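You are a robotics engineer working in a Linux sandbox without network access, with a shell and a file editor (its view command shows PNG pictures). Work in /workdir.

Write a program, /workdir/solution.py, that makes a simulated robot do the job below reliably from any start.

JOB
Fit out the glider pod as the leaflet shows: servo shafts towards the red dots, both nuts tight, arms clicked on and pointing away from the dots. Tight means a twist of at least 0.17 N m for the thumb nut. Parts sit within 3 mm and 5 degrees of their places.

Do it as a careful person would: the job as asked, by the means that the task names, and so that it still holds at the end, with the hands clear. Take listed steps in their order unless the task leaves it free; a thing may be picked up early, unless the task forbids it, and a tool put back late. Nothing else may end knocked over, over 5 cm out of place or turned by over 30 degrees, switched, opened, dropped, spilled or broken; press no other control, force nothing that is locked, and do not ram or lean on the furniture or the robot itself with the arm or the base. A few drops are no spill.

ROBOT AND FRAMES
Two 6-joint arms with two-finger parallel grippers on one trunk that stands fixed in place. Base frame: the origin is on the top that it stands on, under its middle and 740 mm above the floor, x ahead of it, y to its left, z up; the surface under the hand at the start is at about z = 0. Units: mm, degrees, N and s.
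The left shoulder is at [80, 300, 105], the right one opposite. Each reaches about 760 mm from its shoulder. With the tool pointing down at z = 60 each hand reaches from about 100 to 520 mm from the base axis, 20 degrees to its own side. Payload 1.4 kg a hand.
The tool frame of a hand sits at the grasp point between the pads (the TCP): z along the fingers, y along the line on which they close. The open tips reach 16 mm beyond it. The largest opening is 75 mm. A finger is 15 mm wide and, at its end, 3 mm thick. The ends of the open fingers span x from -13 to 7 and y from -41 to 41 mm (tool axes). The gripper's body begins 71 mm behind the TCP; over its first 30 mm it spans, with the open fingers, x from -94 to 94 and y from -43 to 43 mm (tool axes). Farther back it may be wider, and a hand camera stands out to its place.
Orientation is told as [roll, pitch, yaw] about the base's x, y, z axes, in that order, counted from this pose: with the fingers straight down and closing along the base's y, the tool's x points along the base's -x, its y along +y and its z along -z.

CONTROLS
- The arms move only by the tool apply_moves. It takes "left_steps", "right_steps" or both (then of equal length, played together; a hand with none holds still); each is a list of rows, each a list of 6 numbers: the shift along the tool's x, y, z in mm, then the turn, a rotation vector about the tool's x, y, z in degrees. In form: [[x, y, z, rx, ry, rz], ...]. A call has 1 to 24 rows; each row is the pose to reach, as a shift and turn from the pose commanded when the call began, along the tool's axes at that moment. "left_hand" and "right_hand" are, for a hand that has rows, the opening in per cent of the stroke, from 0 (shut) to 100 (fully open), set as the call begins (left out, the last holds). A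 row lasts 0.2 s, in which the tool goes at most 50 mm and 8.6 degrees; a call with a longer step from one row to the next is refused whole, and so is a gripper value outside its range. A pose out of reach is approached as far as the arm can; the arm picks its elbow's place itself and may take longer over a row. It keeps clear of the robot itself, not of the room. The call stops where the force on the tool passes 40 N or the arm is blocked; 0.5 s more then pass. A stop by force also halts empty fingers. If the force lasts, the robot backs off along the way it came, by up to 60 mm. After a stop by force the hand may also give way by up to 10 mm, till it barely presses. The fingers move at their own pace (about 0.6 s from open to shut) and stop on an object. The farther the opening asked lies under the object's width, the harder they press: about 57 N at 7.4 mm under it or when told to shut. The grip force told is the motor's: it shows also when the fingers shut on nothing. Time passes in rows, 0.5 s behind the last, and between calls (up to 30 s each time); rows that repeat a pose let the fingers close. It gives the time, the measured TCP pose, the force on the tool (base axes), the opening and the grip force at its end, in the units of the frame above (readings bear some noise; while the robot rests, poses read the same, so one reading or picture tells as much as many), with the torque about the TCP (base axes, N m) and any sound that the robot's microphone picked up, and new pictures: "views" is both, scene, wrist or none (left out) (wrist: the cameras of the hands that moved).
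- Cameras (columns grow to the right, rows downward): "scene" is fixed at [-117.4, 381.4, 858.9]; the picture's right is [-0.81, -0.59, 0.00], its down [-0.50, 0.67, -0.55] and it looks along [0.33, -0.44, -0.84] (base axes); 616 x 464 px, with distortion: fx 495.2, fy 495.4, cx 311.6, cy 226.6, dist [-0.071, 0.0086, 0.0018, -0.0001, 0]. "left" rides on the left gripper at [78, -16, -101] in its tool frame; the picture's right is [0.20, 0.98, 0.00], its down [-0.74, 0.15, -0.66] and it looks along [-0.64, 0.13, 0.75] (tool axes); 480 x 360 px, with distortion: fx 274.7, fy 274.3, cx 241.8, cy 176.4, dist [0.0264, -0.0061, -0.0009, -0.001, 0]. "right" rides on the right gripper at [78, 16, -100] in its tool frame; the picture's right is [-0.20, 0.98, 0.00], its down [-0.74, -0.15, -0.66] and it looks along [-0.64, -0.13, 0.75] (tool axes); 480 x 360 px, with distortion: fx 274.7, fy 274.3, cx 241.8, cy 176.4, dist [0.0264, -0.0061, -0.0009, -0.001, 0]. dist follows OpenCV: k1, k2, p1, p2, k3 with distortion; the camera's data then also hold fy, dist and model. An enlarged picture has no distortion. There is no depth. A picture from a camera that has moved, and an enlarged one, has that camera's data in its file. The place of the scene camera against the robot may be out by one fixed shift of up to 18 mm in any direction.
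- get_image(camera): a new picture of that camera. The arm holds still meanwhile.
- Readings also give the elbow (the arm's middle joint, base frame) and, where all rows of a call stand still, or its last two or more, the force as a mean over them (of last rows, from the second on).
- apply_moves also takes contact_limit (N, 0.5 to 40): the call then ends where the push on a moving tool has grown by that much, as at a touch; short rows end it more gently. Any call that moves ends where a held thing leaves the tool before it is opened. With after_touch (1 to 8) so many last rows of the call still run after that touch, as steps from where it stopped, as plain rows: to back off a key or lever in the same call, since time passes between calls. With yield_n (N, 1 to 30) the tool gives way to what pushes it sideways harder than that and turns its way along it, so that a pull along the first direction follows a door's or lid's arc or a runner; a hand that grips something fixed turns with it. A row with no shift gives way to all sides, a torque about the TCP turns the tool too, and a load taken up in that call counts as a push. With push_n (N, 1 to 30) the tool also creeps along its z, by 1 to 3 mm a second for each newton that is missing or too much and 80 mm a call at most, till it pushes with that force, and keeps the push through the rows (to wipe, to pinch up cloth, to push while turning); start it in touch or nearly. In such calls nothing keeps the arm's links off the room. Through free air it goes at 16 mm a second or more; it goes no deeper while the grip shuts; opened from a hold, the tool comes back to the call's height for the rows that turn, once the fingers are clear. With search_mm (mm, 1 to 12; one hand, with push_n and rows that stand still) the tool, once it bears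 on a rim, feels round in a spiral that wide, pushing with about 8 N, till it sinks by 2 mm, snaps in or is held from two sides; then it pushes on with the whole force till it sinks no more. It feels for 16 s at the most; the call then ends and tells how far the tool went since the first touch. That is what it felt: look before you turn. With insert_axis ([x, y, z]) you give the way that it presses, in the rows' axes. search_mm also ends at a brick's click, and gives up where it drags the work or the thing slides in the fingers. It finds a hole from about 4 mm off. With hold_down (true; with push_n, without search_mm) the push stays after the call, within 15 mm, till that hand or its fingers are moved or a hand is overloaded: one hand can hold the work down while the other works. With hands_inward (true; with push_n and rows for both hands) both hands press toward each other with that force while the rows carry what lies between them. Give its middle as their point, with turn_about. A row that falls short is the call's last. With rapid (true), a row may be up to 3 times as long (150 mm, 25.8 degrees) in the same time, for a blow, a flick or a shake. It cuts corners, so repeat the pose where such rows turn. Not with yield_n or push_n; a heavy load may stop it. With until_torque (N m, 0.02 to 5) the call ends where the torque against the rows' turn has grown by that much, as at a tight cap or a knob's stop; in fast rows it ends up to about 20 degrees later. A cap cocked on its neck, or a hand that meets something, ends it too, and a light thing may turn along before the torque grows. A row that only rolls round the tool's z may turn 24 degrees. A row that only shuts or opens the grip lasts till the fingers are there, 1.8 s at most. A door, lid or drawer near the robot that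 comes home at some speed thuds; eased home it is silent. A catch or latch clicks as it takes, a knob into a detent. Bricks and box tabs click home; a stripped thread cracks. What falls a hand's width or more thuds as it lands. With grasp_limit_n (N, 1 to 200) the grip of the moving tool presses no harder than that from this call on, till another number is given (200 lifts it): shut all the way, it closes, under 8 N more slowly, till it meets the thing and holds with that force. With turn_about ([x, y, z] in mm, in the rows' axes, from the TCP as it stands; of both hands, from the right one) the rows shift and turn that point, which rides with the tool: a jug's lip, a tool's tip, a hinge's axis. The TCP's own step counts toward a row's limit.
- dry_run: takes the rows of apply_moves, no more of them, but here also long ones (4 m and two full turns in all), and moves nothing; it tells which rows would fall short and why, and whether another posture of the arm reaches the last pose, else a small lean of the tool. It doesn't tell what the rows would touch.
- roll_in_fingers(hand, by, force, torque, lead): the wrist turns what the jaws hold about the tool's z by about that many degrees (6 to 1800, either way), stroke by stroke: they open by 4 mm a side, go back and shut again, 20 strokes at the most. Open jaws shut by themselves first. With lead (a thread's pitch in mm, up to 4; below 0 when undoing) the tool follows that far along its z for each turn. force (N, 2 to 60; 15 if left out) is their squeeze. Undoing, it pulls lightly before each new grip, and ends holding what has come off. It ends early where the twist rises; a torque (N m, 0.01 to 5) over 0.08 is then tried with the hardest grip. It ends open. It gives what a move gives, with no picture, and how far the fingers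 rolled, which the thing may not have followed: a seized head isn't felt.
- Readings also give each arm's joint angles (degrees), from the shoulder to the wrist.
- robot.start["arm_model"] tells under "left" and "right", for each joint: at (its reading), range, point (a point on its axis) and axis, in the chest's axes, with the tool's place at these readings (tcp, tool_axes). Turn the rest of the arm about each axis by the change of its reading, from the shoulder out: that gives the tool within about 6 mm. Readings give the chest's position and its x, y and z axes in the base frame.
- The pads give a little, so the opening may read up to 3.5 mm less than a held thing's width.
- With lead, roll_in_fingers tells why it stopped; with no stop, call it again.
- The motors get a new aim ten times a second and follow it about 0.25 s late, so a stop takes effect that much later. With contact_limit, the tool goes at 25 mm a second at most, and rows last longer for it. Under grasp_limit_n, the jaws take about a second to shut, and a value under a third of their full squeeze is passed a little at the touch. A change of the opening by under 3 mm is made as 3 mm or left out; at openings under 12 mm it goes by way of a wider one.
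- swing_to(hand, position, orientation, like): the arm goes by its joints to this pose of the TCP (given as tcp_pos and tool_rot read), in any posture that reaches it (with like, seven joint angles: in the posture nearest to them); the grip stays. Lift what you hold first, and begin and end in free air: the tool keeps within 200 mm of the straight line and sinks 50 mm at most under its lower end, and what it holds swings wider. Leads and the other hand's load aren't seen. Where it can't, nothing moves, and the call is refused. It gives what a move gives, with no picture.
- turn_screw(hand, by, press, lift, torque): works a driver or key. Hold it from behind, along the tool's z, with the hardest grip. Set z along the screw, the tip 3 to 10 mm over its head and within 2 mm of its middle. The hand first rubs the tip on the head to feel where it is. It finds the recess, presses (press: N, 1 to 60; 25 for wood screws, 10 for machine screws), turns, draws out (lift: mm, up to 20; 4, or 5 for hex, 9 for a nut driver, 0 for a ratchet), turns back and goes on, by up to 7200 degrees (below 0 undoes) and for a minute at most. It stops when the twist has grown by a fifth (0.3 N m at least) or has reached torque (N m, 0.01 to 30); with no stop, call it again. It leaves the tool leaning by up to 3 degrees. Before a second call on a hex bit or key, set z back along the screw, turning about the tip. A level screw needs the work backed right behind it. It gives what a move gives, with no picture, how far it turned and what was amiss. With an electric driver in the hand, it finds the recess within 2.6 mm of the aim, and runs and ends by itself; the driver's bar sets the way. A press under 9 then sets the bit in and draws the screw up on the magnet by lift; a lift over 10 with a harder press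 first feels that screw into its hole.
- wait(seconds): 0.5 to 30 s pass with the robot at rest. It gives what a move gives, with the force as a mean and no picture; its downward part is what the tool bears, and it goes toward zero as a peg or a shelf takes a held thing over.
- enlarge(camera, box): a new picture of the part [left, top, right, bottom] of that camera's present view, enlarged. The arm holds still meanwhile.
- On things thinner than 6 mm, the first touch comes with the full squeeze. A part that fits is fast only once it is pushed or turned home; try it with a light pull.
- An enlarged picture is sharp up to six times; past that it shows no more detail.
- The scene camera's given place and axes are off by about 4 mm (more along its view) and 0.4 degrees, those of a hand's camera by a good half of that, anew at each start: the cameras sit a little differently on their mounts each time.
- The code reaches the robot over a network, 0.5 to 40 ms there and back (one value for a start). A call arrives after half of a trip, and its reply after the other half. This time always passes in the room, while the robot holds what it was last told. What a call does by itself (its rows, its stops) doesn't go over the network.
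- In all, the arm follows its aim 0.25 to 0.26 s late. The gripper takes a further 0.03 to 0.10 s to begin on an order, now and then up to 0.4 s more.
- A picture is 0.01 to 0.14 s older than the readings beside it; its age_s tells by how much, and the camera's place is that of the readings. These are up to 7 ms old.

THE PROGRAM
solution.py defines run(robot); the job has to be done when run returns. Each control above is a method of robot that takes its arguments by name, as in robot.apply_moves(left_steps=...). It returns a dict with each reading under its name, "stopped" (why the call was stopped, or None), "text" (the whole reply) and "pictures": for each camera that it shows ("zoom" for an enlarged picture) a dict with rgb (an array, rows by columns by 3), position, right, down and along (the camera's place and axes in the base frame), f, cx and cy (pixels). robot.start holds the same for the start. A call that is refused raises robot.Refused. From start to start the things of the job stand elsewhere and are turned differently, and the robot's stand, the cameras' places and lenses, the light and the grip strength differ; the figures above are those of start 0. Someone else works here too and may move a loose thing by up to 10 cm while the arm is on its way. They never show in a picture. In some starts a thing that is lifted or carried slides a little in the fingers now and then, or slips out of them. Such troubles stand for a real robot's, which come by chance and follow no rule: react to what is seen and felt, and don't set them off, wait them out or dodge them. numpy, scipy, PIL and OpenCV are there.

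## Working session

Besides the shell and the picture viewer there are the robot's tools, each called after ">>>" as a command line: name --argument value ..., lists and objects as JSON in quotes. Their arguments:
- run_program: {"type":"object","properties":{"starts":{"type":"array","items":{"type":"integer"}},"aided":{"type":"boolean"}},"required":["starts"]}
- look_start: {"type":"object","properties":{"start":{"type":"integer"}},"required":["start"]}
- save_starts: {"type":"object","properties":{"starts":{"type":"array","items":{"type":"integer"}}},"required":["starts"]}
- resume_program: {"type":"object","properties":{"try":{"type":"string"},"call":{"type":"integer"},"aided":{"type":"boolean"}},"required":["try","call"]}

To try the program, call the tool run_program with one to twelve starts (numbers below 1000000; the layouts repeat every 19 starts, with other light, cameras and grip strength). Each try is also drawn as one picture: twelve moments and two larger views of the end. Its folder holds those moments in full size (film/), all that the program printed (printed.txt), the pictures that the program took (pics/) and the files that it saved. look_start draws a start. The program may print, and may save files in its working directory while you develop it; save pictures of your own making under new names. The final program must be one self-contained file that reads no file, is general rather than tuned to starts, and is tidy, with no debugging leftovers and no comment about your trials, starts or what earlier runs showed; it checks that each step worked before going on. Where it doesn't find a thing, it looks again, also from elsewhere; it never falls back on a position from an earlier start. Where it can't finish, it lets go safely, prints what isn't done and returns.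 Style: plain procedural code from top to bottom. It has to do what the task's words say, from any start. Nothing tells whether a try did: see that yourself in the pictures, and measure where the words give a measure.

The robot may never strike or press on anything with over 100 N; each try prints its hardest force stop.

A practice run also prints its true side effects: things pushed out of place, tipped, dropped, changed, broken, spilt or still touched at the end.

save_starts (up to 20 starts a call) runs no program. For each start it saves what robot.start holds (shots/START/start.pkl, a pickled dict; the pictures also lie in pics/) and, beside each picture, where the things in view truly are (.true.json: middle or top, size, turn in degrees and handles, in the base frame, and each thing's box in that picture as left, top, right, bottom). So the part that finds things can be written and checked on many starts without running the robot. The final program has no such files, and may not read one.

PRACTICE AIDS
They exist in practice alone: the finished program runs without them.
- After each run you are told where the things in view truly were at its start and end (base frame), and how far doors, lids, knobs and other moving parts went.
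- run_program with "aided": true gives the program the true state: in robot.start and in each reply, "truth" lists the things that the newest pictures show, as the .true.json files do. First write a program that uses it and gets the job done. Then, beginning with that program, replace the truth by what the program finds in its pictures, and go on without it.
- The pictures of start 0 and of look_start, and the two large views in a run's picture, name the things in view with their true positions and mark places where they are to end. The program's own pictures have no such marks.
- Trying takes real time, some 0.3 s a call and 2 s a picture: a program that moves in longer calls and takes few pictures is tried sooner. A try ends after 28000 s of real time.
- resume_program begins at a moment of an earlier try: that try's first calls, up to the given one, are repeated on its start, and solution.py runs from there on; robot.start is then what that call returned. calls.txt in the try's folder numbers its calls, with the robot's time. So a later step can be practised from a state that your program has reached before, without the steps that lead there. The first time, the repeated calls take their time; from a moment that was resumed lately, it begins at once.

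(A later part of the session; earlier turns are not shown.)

View /workdir/tmp/events.png

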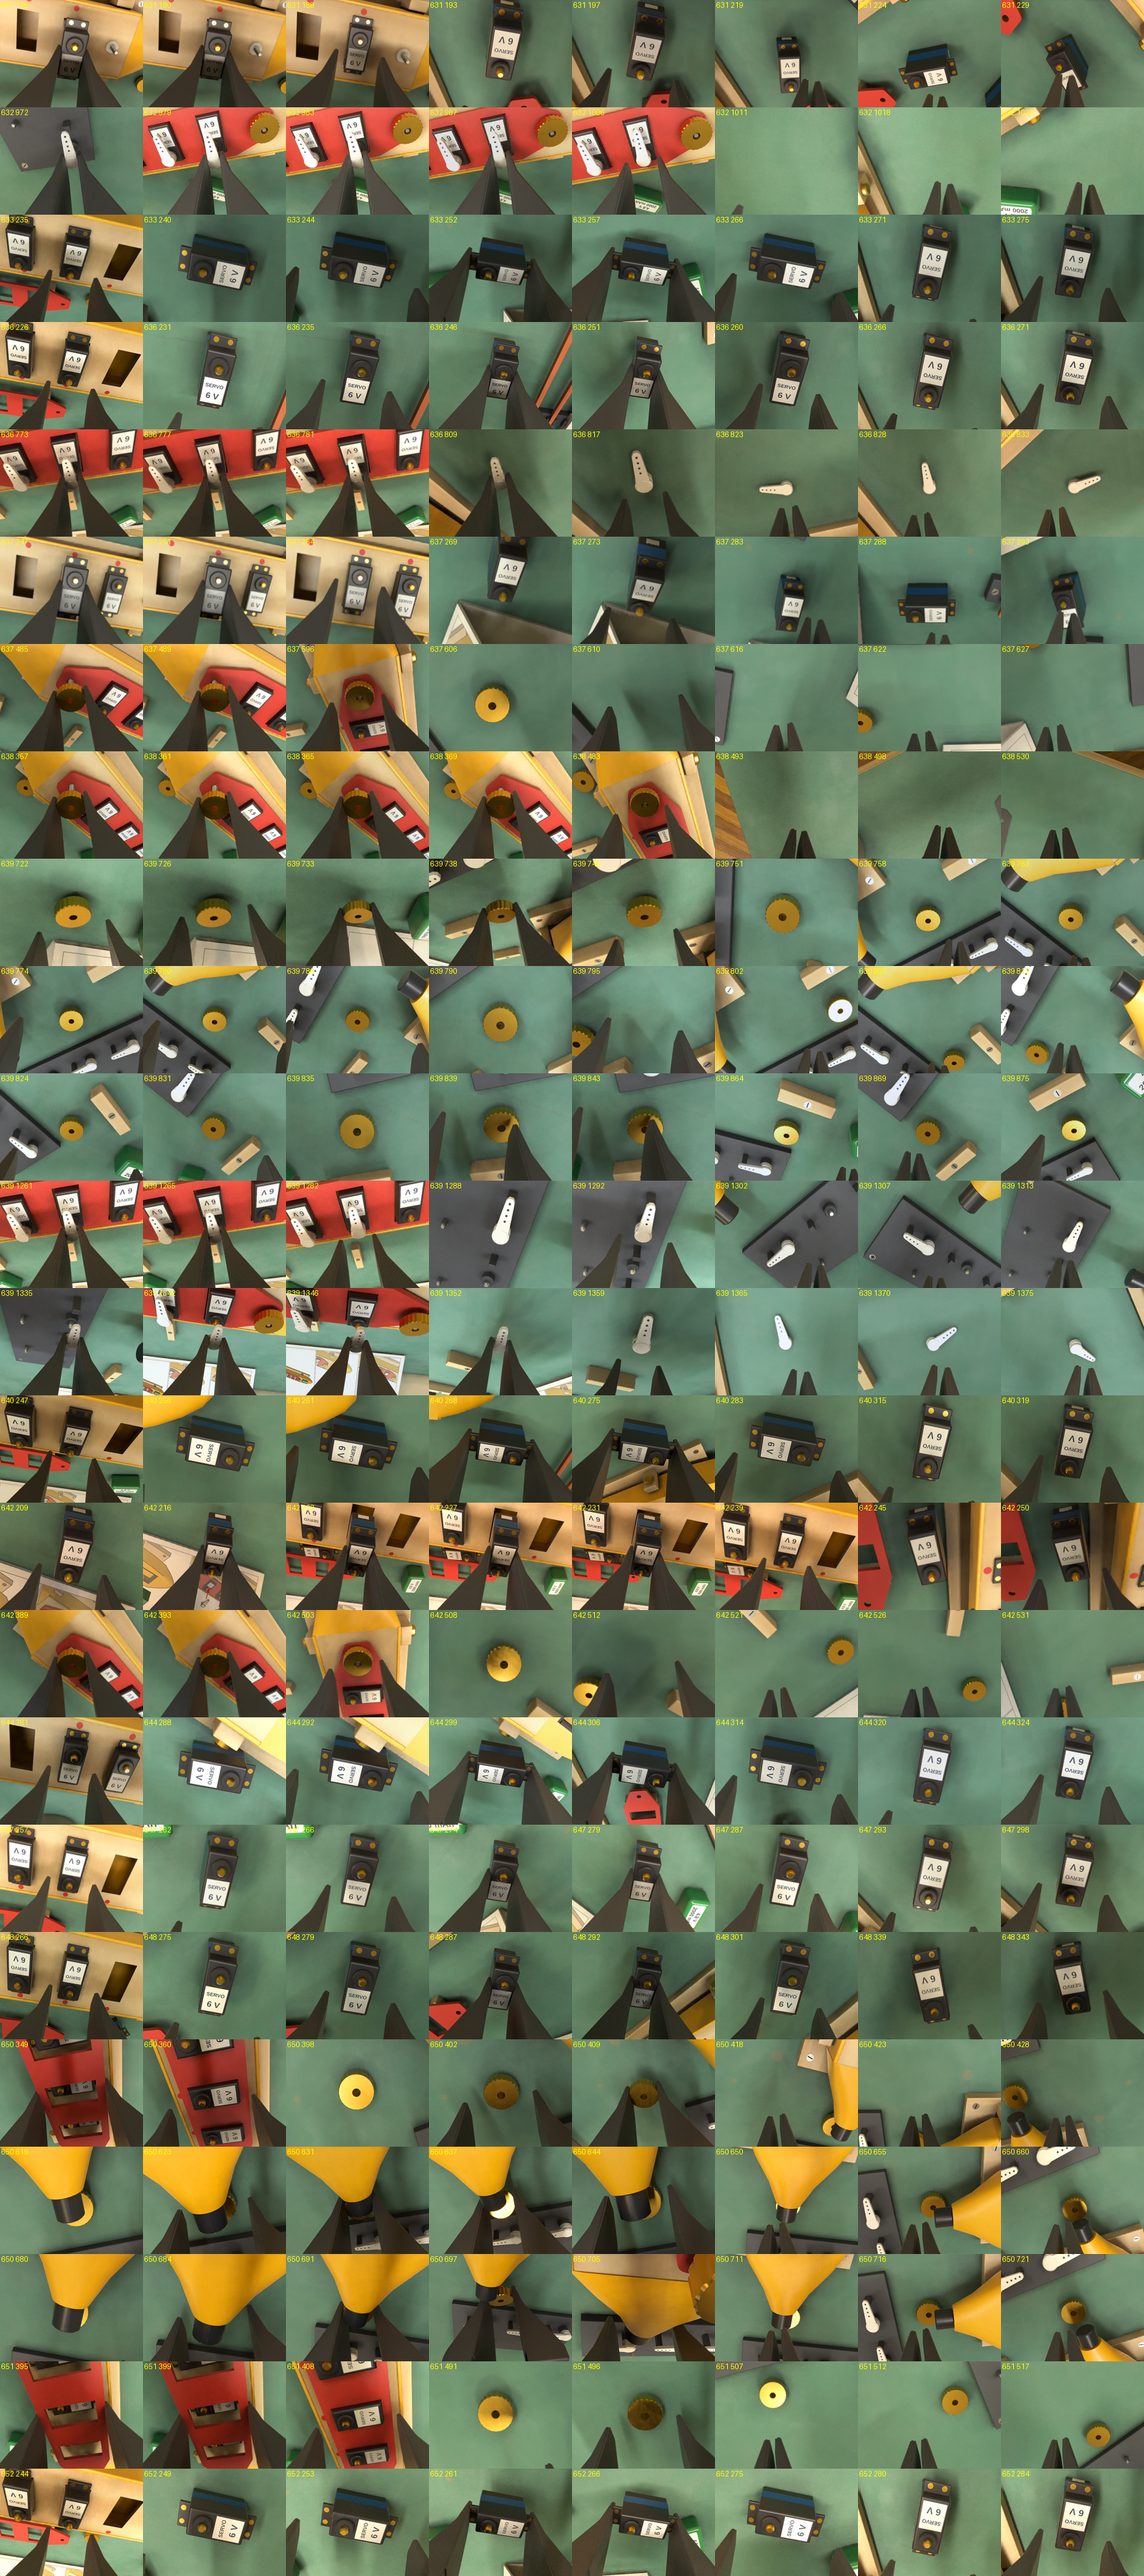

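```bash
cd /workdir; for r in runs/06[89]_start*; do cmp -s solution.py $r/solution.py || echo differs $r; done; grep -nE "open\(|pickle|truth|RESUME|imwrite|imread" solution.py; grep -n "print(" solution.py; grep -nE "^(import|from) " solution.py; wc -l solution.py
```

```text
705:def footprint(pose, half):
868:        heights = np.maximum(heights, footprint(pose, half) * carried(pose, BOX * half)[:, 2].max())
1087:    under = np.any([footprint(pose, half + 12) for pose, half in solids_at(thing.kind, thing.pose)], 0)
1683:        set_heights(job, np.maximum(job.heights, 5.0 * footprint(pose, np.full(3, 10))))   # this place isn't chosen again
1953:        print("The pod is fitted out.")
1957:        print("Stopped: %s. Not fitted: %s." % (trouble, ", ".join(missing)))
1964:            print("The %s hand stays where it is: %s." % (hand.name, trouble))
6:from types import SimpleNamespace
8:import cv2
9:import numpy as np
10:from scipy.ndimage import maximum_filter1d
11:from scipy.optimize import least_squares
12:from scipy.spatial.transform import Rotation
1964 solution.py
```

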